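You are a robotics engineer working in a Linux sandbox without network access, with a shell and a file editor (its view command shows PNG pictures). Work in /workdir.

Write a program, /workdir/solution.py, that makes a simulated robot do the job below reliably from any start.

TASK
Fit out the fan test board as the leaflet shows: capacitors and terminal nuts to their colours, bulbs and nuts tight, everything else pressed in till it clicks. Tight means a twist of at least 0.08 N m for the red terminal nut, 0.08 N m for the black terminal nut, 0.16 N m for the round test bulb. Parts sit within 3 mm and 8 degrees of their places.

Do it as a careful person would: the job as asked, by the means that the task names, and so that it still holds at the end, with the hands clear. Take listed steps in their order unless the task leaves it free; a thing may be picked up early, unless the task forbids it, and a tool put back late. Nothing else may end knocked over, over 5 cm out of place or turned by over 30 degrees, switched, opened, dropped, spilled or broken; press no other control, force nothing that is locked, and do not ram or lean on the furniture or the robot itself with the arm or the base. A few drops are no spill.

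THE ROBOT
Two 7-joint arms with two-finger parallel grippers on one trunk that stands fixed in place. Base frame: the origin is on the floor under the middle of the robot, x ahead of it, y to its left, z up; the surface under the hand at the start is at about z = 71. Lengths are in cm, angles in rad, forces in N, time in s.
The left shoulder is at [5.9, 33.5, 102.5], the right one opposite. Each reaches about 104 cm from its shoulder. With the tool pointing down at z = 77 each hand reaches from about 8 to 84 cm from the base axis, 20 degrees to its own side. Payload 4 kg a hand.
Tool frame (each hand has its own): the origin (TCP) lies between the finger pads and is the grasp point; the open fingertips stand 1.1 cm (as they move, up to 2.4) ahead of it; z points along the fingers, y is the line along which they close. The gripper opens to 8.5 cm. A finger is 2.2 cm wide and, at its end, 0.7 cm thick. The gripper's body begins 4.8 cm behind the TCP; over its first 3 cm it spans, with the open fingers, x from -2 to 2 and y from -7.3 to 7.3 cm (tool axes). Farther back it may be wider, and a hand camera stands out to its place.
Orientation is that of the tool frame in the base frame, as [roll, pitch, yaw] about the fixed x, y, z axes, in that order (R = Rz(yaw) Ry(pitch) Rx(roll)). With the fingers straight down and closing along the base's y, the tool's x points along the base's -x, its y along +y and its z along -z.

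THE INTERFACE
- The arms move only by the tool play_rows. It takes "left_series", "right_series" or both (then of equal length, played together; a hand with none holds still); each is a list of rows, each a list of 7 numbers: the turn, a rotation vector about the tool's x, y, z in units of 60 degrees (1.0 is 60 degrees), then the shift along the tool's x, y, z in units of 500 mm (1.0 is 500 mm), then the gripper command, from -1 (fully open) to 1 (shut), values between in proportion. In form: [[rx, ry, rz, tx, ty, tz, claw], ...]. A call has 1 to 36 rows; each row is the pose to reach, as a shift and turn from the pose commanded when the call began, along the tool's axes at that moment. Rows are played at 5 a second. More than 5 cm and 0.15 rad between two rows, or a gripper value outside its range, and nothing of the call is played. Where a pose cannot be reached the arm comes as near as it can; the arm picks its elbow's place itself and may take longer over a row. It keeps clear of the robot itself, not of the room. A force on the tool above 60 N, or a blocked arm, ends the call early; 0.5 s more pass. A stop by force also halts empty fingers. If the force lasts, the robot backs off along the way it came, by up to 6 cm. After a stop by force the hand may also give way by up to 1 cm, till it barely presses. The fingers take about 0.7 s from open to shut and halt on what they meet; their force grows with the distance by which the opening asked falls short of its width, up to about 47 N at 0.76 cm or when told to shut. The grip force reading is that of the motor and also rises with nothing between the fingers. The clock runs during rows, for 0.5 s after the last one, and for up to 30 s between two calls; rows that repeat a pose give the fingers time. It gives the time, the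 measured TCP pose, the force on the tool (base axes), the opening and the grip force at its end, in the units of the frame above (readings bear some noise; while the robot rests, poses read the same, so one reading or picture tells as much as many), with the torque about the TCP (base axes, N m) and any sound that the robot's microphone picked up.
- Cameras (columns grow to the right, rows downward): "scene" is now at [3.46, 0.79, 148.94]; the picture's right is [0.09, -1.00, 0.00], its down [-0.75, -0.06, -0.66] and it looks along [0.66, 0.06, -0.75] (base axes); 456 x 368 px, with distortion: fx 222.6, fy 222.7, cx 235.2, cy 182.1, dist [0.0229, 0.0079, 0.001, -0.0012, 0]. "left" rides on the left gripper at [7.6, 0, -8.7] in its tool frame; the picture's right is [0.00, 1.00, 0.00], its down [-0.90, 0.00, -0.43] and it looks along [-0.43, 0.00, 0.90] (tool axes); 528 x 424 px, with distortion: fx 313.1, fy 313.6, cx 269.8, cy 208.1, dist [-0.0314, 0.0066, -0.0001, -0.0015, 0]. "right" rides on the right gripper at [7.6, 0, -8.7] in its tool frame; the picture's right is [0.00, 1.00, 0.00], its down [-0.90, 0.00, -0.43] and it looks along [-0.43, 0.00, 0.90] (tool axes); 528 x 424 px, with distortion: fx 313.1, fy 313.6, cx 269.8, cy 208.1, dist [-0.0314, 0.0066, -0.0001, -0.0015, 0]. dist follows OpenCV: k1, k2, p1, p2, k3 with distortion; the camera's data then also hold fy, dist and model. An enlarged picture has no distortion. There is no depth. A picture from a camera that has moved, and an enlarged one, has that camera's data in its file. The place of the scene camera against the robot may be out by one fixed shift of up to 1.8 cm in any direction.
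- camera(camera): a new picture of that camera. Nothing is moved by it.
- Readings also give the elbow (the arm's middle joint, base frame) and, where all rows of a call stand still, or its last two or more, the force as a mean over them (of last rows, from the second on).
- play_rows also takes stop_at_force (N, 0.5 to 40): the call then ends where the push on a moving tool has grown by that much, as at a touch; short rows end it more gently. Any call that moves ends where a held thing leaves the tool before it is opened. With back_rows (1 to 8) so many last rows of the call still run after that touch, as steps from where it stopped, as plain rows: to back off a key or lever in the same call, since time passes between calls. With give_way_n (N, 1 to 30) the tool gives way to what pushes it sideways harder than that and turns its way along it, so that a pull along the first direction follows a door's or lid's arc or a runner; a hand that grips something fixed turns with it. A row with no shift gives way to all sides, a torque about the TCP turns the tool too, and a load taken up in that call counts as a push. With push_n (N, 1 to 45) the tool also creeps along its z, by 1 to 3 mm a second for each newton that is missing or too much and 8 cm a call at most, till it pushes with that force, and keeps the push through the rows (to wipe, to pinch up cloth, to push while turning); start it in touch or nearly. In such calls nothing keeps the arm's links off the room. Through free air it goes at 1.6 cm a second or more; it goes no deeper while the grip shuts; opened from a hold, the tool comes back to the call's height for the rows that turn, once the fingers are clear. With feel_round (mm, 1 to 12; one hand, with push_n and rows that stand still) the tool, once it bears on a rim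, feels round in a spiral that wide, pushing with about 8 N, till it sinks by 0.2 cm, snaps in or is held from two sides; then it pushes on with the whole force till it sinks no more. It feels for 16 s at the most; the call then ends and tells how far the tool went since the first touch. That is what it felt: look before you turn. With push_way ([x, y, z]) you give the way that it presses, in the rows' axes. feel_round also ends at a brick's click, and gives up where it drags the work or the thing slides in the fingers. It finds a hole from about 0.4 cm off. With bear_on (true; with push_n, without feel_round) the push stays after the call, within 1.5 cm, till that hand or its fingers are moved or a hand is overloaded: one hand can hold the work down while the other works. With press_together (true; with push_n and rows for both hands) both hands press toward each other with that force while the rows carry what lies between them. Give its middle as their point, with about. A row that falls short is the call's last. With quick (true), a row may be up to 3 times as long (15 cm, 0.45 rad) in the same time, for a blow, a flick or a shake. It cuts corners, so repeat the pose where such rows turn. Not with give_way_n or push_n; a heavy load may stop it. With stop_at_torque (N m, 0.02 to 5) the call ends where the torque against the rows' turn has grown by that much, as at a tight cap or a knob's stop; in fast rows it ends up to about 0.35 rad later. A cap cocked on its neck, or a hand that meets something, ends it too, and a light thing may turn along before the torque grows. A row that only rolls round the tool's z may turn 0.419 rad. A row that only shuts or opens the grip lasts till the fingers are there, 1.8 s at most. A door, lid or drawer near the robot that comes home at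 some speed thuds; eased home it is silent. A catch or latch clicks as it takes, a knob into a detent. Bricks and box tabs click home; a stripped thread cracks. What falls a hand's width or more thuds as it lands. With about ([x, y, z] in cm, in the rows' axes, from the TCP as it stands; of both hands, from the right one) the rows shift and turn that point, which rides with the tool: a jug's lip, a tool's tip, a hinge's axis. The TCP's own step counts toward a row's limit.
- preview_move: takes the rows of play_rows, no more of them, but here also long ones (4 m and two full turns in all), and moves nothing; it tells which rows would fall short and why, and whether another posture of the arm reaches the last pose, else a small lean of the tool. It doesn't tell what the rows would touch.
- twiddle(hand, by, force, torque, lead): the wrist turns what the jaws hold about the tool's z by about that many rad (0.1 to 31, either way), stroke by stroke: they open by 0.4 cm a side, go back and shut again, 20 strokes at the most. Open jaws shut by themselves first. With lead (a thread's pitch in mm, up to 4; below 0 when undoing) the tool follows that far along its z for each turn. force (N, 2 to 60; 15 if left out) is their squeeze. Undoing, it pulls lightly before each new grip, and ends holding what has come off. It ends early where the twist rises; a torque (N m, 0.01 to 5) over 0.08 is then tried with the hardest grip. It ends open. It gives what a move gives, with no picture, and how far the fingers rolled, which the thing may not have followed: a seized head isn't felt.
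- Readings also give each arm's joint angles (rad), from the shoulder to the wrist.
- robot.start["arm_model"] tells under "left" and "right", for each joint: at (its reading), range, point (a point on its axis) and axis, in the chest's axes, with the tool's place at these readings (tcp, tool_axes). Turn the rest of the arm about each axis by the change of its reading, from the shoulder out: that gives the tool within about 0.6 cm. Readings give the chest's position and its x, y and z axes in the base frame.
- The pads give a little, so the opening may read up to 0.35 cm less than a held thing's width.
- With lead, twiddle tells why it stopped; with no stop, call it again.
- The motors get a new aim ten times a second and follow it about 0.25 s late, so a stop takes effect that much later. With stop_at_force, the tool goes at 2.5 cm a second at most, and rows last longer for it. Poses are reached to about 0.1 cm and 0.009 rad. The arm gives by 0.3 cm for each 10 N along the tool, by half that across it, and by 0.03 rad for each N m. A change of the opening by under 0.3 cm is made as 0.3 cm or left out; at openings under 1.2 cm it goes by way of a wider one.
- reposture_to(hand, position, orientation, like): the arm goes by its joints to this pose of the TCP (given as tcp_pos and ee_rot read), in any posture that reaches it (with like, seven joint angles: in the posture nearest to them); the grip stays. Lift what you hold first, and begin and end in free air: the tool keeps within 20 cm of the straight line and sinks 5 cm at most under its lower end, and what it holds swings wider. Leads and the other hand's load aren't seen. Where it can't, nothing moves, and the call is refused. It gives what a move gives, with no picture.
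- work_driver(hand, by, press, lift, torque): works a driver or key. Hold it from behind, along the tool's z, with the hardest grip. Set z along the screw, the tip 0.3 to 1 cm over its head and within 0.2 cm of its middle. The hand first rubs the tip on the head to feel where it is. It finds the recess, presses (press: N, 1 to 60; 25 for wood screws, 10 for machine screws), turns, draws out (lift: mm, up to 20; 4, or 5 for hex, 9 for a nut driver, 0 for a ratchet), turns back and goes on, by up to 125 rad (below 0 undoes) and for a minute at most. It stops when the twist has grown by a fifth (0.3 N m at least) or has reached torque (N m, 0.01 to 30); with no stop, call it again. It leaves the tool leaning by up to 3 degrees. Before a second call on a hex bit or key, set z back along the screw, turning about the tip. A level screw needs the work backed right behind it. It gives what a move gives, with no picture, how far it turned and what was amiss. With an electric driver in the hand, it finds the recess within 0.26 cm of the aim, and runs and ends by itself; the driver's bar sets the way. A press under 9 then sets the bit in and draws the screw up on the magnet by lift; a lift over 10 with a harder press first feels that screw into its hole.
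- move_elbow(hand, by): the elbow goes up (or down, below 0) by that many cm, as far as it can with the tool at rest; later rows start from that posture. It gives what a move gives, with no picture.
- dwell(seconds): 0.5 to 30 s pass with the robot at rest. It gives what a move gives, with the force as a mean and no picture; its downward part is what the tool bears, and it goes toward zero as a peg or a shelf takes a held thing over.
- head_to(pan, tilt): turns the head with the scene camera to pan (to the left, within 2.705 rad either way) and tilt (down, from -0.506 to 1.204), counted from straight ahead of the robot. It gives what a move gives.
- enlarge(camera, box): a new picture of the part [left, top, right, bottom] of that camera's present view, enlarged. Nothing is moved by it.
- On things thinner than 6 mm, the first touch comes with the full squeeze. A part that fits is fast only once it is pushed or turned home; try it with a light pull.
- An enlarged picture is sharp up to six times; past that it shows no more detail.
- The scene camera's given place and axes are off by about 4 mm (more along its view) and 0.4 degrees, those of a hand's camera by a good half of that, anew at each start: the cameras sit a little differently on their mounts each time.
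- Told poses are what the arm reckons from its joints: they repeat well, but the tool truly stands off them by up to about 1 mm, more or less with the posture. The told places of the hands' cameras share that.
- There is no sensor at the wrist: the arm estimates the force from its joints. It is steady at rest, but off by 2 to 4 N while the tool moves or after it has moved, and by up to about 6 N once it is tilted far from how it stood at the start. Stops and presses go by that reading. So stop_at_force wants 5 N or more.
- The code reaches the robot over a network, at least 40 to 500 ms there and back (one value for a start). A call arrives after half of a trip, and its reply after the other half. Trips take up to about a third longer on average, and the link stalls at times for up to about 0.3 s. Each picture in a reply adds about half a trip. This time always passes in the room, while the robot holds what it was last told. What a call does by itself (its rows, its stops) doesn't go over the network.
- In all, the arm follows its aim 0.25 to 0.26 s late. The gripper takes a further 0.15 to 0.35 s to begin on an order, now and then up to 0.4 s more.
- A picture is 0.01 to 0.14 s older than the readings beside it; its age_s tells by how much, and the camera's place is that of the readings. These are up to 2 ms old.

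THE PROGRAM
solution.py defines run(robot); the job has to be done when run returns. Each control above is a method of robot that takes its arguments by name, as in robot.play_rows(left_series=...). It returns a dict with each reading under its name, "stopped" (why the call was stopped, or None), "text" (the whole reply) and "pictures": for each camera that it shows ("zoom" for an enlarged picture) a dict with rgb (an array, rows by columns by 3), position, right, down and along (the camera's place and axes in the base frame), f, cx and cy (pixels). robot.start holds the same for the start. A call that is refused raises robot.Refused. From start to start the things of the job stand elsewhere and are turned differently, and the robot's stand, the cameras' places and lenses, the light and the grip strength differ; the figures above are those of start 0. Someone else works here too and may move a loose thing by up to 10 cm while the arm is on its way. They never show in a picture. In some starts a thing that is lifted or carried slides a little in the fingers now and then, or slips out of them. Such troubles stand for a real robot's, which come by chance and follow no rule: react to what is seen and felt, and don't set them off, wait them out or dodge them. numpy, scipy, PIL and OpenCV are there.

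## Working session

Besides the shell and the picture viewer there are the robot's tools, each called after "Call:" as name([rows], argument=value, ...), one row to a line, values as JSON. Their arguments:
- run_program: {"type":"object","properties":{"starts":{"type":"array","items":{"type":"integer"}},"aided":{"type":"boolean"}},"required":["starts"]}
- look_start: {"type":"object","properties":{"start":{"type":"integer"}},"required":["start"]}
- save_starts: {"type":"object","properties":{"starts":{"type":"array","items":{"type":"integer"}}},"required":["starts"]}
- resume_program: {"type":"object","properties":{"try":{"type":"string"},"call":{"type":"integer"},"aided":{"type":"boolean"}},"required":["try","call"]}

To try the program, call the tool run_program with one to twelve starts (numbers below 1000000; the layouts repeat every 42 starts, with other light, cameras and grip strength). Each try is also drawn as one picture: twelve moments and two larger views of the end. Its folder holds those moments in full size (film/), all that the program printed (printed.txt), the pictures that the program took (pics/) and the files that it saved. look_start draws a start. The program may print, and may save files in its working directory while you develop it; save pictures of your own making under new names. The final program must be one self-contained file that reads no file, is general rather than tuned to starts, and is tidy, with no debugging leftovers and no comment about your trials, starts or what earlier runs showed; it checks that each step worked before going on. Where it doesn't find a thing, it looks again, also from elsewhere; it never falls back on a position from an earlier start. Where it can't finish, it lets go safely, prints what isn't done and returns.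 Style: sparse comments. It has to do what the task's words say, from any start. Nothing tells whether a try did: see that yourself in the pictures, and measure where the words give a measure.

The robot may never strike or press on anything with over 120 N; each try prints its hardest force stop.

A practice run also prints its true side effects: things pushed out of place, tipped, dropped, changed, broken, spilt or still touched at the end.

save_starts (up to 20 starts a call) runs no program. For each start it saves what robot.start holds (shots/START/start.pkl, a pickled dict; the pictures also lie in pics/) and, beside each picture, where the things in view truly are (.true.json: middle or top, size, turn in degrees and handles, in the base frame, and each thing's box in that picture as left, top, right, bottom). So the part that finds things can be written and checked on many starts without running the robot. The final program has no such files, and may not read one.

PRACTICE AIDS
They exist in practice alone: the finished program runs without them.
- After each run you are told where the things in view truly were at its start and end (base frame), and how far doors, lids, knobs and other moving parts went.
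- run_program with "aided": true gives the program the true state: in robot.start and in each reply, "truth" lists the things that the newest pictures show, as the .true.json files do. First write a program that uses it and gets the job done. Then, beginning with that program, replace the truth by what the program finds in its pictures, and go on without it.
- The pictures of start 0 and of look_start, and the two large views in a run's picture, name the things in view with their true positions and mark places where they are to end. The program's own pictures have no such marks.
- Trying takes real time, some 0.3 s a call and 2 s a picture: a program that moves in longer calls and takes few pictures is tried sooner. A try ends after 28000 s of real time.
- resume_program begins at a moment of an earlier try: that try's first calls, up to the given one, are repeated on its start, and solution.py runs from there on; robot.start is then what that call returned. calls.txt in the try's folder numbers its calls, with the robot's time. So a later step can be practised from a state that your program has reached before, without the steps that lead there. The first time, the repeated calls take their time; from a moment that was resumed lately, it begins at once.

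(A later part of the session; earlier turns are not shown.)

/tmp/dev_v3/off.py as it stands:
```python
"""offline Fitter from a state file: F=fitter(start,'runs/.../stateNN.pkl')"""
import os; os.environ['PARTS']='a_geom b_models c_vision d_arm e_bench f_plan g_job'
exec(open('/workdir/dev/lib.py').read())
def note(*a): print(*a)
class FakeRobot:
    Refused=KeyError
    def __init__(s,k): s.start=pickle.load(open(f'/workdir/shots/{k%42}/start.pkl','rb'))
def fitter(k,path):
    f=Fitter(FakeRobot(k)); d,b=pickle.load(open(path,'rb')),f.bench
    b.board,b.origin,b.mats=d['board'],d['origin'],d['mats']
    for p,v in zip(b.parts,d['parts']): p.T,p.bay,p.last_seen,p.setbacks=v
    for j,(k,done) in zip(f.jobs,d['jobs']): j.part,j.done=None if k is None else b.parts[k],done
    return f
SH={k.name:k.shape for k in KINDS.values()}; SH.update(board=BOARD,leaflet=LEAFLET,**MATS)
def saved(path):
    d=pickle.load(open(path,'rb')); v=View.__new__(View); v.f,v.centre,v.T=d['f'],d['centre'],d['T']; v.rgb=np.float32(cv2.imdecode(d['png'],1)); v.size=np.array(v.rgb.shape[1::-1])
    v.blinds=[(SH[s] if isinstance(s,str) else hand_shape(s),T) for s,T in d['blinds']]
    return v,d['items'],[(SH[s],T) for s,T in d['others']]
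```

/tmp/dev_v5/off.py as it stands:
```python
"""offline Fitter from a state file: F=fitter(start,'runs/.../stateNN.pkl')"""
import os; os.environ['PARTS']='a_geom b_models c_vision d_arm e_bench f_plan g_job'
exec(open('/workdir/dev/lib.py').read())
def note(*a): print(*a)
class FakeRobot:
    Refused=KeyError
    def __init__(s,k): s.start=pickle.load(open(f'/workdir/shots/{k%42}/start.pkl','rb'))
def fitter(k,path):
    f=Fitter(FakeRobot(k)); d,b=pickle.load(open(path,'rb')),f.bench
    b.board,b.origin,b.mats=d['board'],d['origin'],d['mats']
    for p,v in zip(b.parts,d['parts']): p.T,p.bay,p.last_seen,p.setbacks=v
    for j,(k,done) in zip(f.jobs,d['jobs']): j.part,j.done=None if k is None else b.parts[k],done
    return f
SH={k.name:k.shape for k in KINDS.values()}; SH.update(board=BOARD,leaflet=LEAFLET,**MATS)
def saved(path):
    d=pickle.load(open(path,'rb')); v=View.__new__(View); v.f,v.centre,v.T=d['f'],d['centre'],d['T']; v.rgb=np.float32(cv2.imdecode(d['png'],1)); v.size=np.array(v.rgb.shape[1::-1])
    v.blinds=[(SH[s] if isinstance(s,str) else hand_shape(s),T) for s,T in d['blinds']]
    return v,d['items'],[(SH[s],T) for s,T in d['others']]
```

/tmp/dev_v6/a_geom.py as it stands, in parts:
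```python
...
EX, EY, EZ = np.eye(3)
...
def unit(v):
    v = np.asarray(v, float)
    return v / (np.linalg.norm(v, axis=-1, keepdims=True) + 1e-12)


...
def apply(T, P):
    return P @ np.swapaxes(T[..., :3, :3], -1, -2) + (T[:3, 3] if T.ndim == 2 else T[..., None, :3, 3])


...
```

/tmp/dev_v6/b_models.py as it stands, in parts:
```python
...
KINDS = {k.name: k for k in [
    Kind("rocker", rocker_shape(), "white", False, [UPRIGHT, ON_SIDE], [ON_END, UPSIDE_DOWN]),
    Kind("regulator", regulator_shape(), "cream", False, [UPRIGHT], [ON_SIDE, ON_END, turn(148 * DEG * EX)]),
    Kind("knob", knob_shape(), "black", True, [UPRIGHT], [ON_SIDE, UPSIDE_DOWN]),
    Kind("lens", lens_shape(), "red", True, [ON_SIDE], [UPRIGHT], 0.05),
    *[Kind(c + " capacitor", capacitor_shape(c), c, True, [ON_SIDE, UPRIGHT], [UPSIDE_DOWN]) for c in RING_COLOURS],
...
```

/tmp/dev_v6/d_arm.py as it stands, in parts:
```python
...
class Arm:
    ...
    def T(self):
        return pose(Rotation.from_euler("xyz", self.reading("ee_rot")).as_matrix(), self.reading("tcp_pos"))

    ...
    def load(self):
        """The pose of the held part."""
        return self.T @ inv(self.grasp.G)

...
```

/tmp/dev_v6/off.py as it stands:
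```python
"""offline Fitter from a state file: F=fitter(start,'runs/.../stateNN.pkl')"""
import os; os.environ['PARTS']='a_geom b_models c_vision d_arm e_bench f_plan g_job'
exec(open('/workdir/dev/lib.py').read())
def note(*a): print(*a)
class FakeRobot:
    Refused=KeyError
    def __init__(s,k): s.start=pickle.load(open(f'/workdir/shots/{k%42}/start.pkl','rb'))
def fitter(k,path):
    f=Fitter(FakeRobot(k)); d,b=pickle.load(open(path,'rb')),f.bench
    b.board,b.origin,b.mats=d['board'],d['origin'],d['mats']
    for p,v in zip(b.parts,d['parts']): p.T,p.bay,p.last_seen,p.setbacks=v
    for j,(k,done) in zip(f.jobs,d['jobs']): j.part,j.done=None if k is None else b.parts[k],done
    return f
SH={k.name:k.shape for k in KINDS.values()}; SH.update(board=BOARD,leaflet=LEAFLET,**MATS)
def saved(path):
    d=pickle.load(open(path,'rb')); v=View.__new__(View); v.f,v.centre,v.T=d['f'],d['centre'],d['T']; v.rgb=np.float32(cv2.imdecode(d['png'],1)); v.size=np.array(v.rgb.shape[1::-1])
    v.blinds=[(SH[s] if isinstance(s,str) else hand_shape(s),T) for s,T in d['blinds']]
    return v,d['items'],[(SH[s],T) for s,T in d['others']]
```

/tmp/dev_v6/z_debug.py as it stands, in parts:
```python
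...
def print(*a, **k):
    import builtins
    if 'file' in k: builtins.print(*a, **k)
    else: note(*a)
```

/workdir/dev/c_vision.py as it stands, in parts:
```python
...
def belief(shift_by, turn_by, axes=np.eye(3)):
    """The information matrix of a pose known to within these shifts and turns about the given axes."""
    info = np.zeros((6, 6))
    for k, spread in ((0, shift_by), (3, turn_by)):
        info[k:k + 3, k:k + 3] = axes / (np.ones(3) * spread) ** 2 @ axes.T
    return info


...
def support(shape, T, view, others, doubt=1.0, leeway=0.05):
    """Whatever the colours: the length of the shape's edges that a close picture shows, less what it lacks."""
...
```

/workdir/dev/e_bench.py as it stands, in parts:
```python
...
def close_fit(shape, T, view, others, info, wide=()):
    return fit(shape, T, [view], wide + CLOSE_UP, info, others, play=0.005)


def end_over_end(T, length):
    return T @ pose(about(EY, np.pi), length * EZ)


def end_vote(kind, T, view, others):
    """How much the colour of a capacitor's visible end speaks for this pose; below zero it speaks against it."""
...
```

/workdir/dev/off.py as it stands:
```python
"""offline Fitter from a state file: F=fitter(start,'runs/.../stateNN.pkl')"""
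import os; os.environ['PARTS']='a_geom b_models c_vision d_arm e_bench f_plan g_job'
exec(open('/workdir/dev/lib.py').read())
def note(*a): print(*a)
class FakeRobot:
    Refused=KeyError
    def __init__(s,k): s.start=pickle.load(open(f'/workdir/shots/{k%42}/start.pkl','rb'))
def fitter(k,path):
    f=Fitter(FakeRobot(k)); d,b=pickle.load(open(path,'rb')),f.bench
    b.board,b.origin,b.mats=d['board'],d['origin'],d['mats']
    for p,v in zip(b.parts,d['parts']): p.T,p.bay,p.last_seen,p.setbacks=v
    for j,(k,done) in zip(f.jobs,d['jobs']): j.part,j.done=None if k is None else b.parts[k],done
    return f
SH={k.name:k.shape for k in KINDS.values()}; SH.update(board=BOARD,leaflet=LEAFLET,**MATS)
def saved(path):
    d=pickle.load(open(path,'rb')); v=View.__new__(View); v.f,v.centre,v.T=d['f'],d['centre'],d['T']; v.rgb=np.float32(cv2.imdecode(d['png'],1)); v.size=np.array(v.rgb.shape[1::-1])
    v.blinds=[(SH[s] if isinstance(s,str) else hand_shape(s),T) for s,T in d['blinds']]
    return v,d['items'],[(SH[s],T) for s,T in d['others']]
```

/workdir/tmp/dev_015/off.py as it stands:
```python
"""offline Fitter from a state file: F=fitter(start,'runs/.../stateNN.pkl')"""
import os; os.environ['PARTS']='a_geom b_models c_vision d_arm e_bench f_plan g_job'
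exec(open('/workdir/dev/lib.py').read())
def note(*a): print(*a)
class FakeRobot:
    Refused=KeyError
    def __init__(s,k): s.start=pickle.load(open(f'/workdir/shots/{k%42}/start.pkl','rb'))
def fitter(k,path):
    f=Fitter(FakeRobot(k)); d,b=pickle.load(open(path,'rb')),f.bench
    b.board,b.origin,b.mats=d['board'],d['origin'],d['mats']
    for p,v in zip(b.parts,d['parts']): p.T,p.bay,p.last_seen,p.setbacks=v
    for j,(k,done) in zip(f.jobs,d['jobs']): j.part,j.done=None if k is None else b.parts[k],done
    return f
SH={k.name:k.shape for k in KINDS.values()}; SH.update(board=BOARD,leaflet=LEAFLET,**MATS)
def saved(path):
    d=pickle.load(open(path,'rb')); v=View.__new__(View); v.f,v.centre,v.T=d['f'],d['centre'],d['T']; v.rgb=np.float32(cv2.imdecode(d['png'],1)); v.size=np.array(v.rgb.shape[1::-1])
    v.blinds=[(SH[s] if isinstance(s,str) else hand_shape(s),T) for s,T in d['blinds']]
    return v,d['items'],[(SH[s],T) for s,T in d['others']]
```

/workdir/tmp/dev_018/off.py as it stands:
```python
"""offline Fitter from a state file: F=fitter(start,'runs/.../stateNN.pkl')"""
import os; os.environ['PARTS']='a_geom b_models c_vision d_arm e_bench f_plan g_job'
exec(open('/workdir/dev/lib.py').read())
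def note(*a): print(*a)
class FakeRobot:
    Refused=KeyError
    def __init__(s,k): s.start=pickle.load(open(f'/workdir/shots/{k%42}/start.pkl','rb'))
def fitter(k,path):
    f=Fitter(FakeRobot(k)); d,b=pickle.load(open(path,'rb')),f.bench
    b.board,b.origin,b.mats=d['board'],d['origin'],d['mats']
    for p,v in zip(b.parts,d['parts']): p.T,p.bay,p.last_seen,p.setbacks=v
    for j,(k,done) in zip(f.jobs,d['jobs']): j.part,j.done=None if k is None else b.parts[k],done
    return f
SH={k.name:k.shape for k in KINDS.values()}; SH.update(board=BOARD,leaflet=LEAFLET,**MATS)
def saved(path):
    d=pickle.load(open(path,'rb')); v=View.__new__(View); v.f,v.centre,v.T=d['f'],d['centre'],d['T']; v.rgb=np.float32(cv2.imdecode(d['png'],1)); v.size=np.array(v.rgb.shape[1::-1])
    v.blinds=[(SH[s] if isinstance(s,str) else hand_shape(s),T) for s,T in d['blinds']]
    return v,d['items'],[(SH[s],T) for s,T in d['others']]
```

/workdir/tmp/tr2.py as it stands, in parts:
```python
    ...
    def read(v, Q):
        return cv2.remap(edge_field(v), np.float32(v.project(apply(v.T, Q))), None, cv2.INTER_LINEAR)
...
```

View /workdir/tmp/a.png

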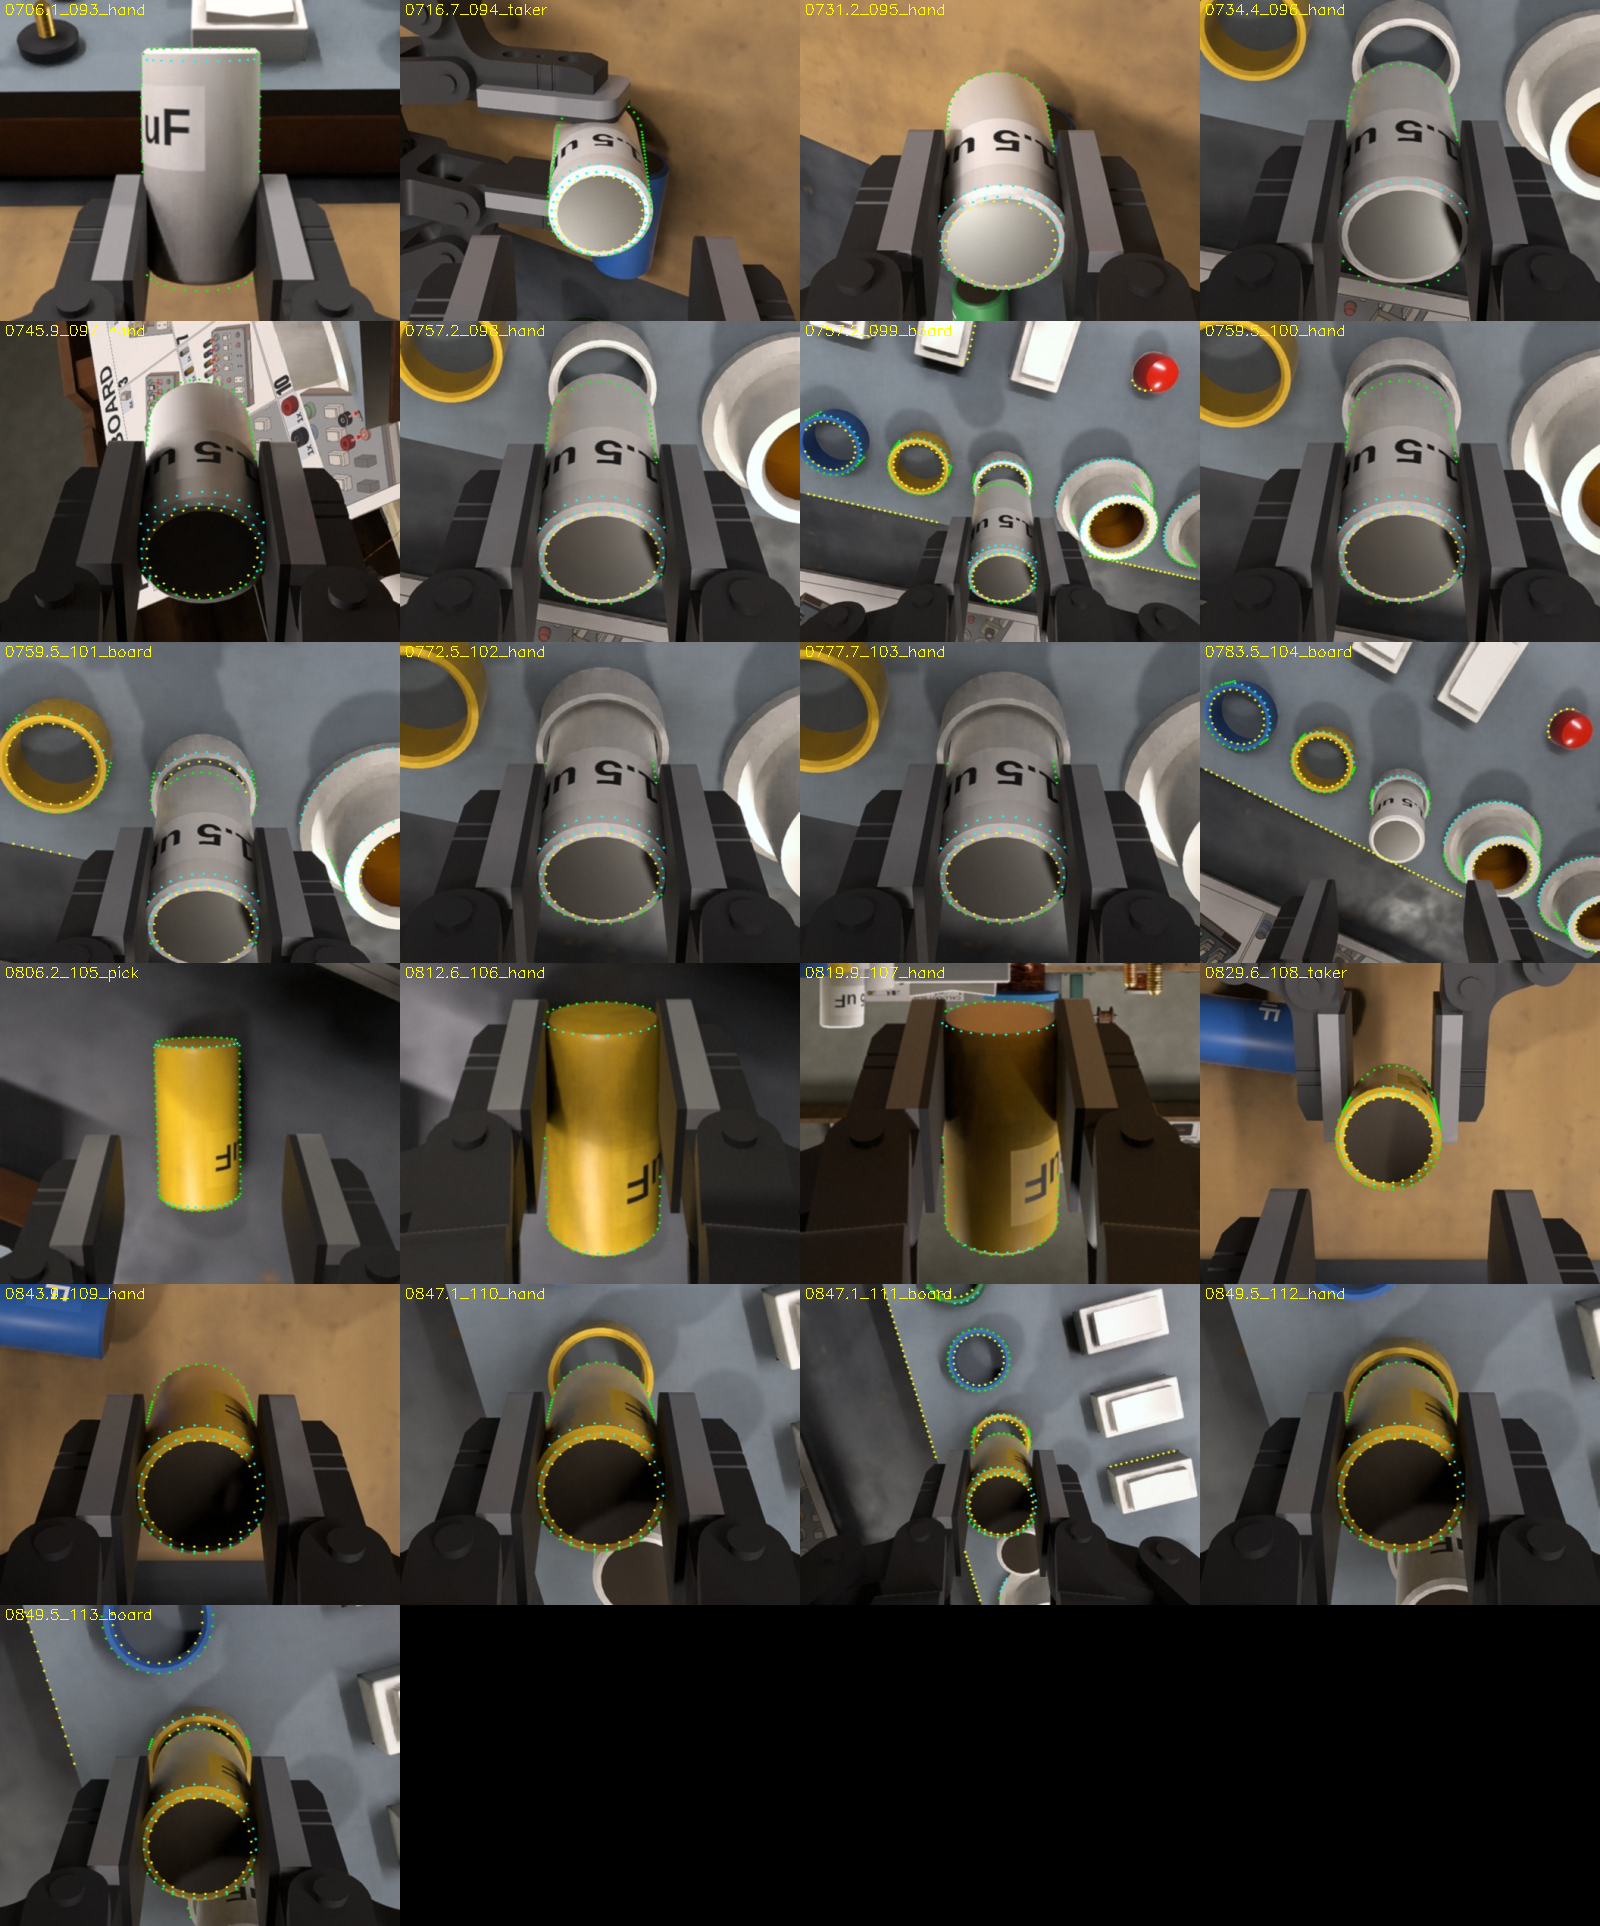

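```bash
cd /workdir; cat > tmp/t_white.py <<'E'
exec(open('/workdir/dev/off.py').read())
import glob
kind=KINDS['white capacitor']; shape=kind.shape
fs=[f for f in sorted(glob.glob('runs/02[0123]_start*/dbg/*.pkl')) if any(t in f for t in('_hand','_pick','_taker'))]
for n,f in enumerate(fs):
    d=pickle.load(open(f,'rb'))
    if d['items'][0][0]!='white capacitor': continue
    v,it,o=saved(f); T=it[0][1]
    facing=unit(v.eye-apply(T,2.3*EZ))@T[:3,2]
    if abs(facing)<0.3: continue
    A=close_fit(shape,T,v,o,belief(0.2,0.02)); B=close_fit(shape,end_over_end(T,4.6),v,o,belief(0.2,0.02))
    print(f[5:16],f.split('/')[-1][:-4],round(facing,2),'colour',round(float(end_vote(kind,T,v,o)),1),'support',round(support(shape,A,v,o),1),round(support(shape,A,v,o)-support(shape,B,v,o),1),flush=True)
E
python3 tmp/t_white.py > tmp/o1.txt; wc -l tmp/o1.txt; python3 - <<'E'
import numpy as np
L=[l.split() for l in open('/workdir/tmp/o1.txt')]
A=np.array([[float(l[2]),float(l[4]),float(l[6]),float(l[7])] for l in L])
for name,m in (('metal',A[:,0]>0),('white',A[:,0]<0)):
    print(name,m.sum(),'colour',np.percentile(A[m,1],[0,5,10,25,50,90]).round(1),'supp',np.percentile(A[m,3],[0,5,10,25,50,90]).round(1))
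for l,a in zip(L,A):
    if a[1]<0.3 or a[3]<0.5: print(*l)
E
```

```text
244 tmp/o1.txt
metal 194 colour [-1.   0.   0.   2.3  2.9  3. ] supp [-6.7  4.2  6.1 11.7 13.2 16.2]
white 50 colour [-0.9  0.   0.2  1.   1.   1. ] supp [-9.9 -3.6 -2.8 -1.   1.2  4. ]
020_start0/ 0521.2_076_taker 0.98 colour 0.0 support 15.4 5.8
020_start10 0689.6_123_taker 1.0 colour 0.0 support 21.2 5.6
020_start10 0704.5_124_hand 1.0 colour 2.2 support 19.2 -1.0
020_start11 0675.3_082_hand -0.82 colour 1.0 support 8.9 -0.5
020_start11 0717.8_086_hand 0.83 colour -0.9 support 20.7 11.9
020_start2/ 0586.1_070_pick -0.47 colour 1.0 support 11.6 -2.6
020_start2/ 0629.5_074_hand 0.85 colour -0.8 support 17.4 12.4
021_start15 0789.4_092_hand -0.43 colour 1.0 support 8.9 -0.5
021_start15 0797.9_093_hand -0.43 colour 1.0 support 8.5 -1.7
021_start15 0808.9_094_taker 1.0 colour -1.0 support 4.8 1.1
021_start15 0824.1_095_hand 1.0 colour -0.1 support 30.0 23.7
021_start3/ 0720.6_094_taker 1.0 colour 0.4 support 10.7 -4.4
021_start3/ 0737.7_095_hand -1.0 colour 1.0 support 7.1 -2.6
021_start6/ 0612.3_082_pick -0.46 colour 0.0 support 10.0 0.7
021_start6/ 0618.9_083_hand -0.62 colour 0.0 support 6.1 1.0
021_start9/ 0598.6_082_hand 0.3 colour 0.0 support 12.8 5.2
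022_start42 0606.2_078_taker 0.99 colour 0.0 support 9.5 5.6
022_start44 0513.2_073_pick -0.45 colour 1.0 support 12.0 -2.8
022_start45 0650.7_084_taker 1.0 colour 0.0 support 21.0 10.2
022_start52 0676.1_089_taker 0.99 colour 0.0 support 15.3 4.5
022_start59 0647.3_092_taker 1.0 colour -1.0 support 31.6 23.2
022_start59 0660.0_093_hand 1.0 colour 0.2 support 30.3 12.5
023_start20 0649.0_090_hand -0.45 colour 1.0 support 9.1 -1.1
023_start22 0622.0_092_hand 0.49 colour 0.0 support 17.0 6.3
023_start22 0623.8_094_hand 0.5 colour 0.1 support 18.8 8.1
023_start23 0572.4_083_hand -0.46 colour 1.0 support 9.1 0.3
023_start24 0555.0_080_pick -0.52 colour -0.9 support 11.9 -3.9
023_start24 0560.5_081_hand -0.67 colour 1.0 support 8.6 -3.2
023_start24 0567.4_082_hand -0.67 colour 1.0 support 9.0 -3.2
023_start24 0594.6_087_hand 0.88 colour 0.1 support 19.3 11.7
023_start25 0695.7_086_taker 0.98 colour 0.0 support 12.8 4.1
023_start27 0630.5_084_pick -0.5 colour 0.1 support 13.4 -5.7
023_start27 0636.6_085_hand -0.66 colour 1.0 support 7.8 -1.0
023_start29 0611.4_089_pick -0.49 colour -0.1 support 11.4 -2.0
023_start29 0617.3_090_hand -0.65 colour 1.0 support 7.4 -0.9
023_start30 0590.1_078_pick -0.52 colour 0.8 support 13.6 -1.7
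023_start30 0606.0_080_hand -0.51 colour 0.2 support -1.8 0.5
023_start30 0618.0_082_taker 0.91 colour -1.0 support -13.6 -6.0
023_start30 0649.5_086_taker 0.95 colour -1.0 support -16.0 -6.7
023_start30 0716.7_094_taker 0.9 colour 0.0 support 18.7 12.8
023_start30 0731.2_095_hand 0.82 colour -1.0 support 16.1 6.0
023_start30 0734.4_096_hand -0.82 colour 1.0 support 11.3 -9.9
023_start30 0757.2_098_hand 0.82 colour 0.0 support 8.4 4.3
023_start30 0759.5_100_hand 0.82 colour 0.0 support 7.6 3.8
023_start30 0772.5_102_hand 0.82 colour -0.2 support 9.6 6.6
```

```bash
cd /workdir && wc -l dev/*.py && ls runs | tail -15 && diff -r dev /tmp/dev_v6 | head -120
```

```text
   279 dev/a_geom.py
   172 dev/b_models.py
   354 dev/c_vision.py
   269 dev/d_arm.py
     7 dev/ds.py
   239 dev/e_bench.py
   496 dev/f_plan.py
   678 dev/g_job.py
    38 dev/lib.py
    84 dev/measure.py
    47 dev/mini.py
    15 dev/mk.py
    14 dev/mont.py
    18 dev/off.py
    13 dev/ortho.py
    68 dev/z_debug.py
    10 dev/zm.py
  2801 total
022_start59
022_start60
023_start20
023_start21
023_start22
023_start23
023_start24
023_start25
023_start26
023_start27
023_start28
023_start29
023_start30
023_start31
025_start26
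diff -r dev/c_vision.py /tmp/dev_v6/c_vision.py
325c325
<     for _ in range(3 + swivel // 45):
---
>     for _ in range(3):
327c327
<         scores[np.linalg.norm(centres - centres[n], axis=1) < 2 + swivel / 45] *= R[:, 0] @ R[k, 0] < 0.8
---
>         scores[np.linalg.norm(centres - centres[n], axis=1) < 2] = 0
331d330
<     RATIO[:] = sorted([(round(float(c), 2), round(float(np.arctan2(U[1, 0], U[0, 0]) / DEG))) for c, U in found], reverse=True)  #D
diff -r dev/e_bench.py /tmp/dev_v6/e_bench.py
195c195
<           "slid": (0.5, 20, 35), "knocked": (0.5, 5, 35), "swung": (0.5, 3, 122)}
---
>           "slid": (0.5, 20, 35), "knocked": (0.5, 5, 35), "swung": (0.5, 3, 105)}
204,206c204
<     core = apply(inv(tool) @ expected[0], kind.core)
<     outside = np.maximum(np.abs(core[:, 0]) - 1.1, core[:, 2] - fingertip(width)).clip(0)
<     pivot = tool @ pose(None, core[outside < outside.min() + 0.1].mean(0))
---
>     pivot = tool @ shift(z=fingertip(width) - 0.6)
```

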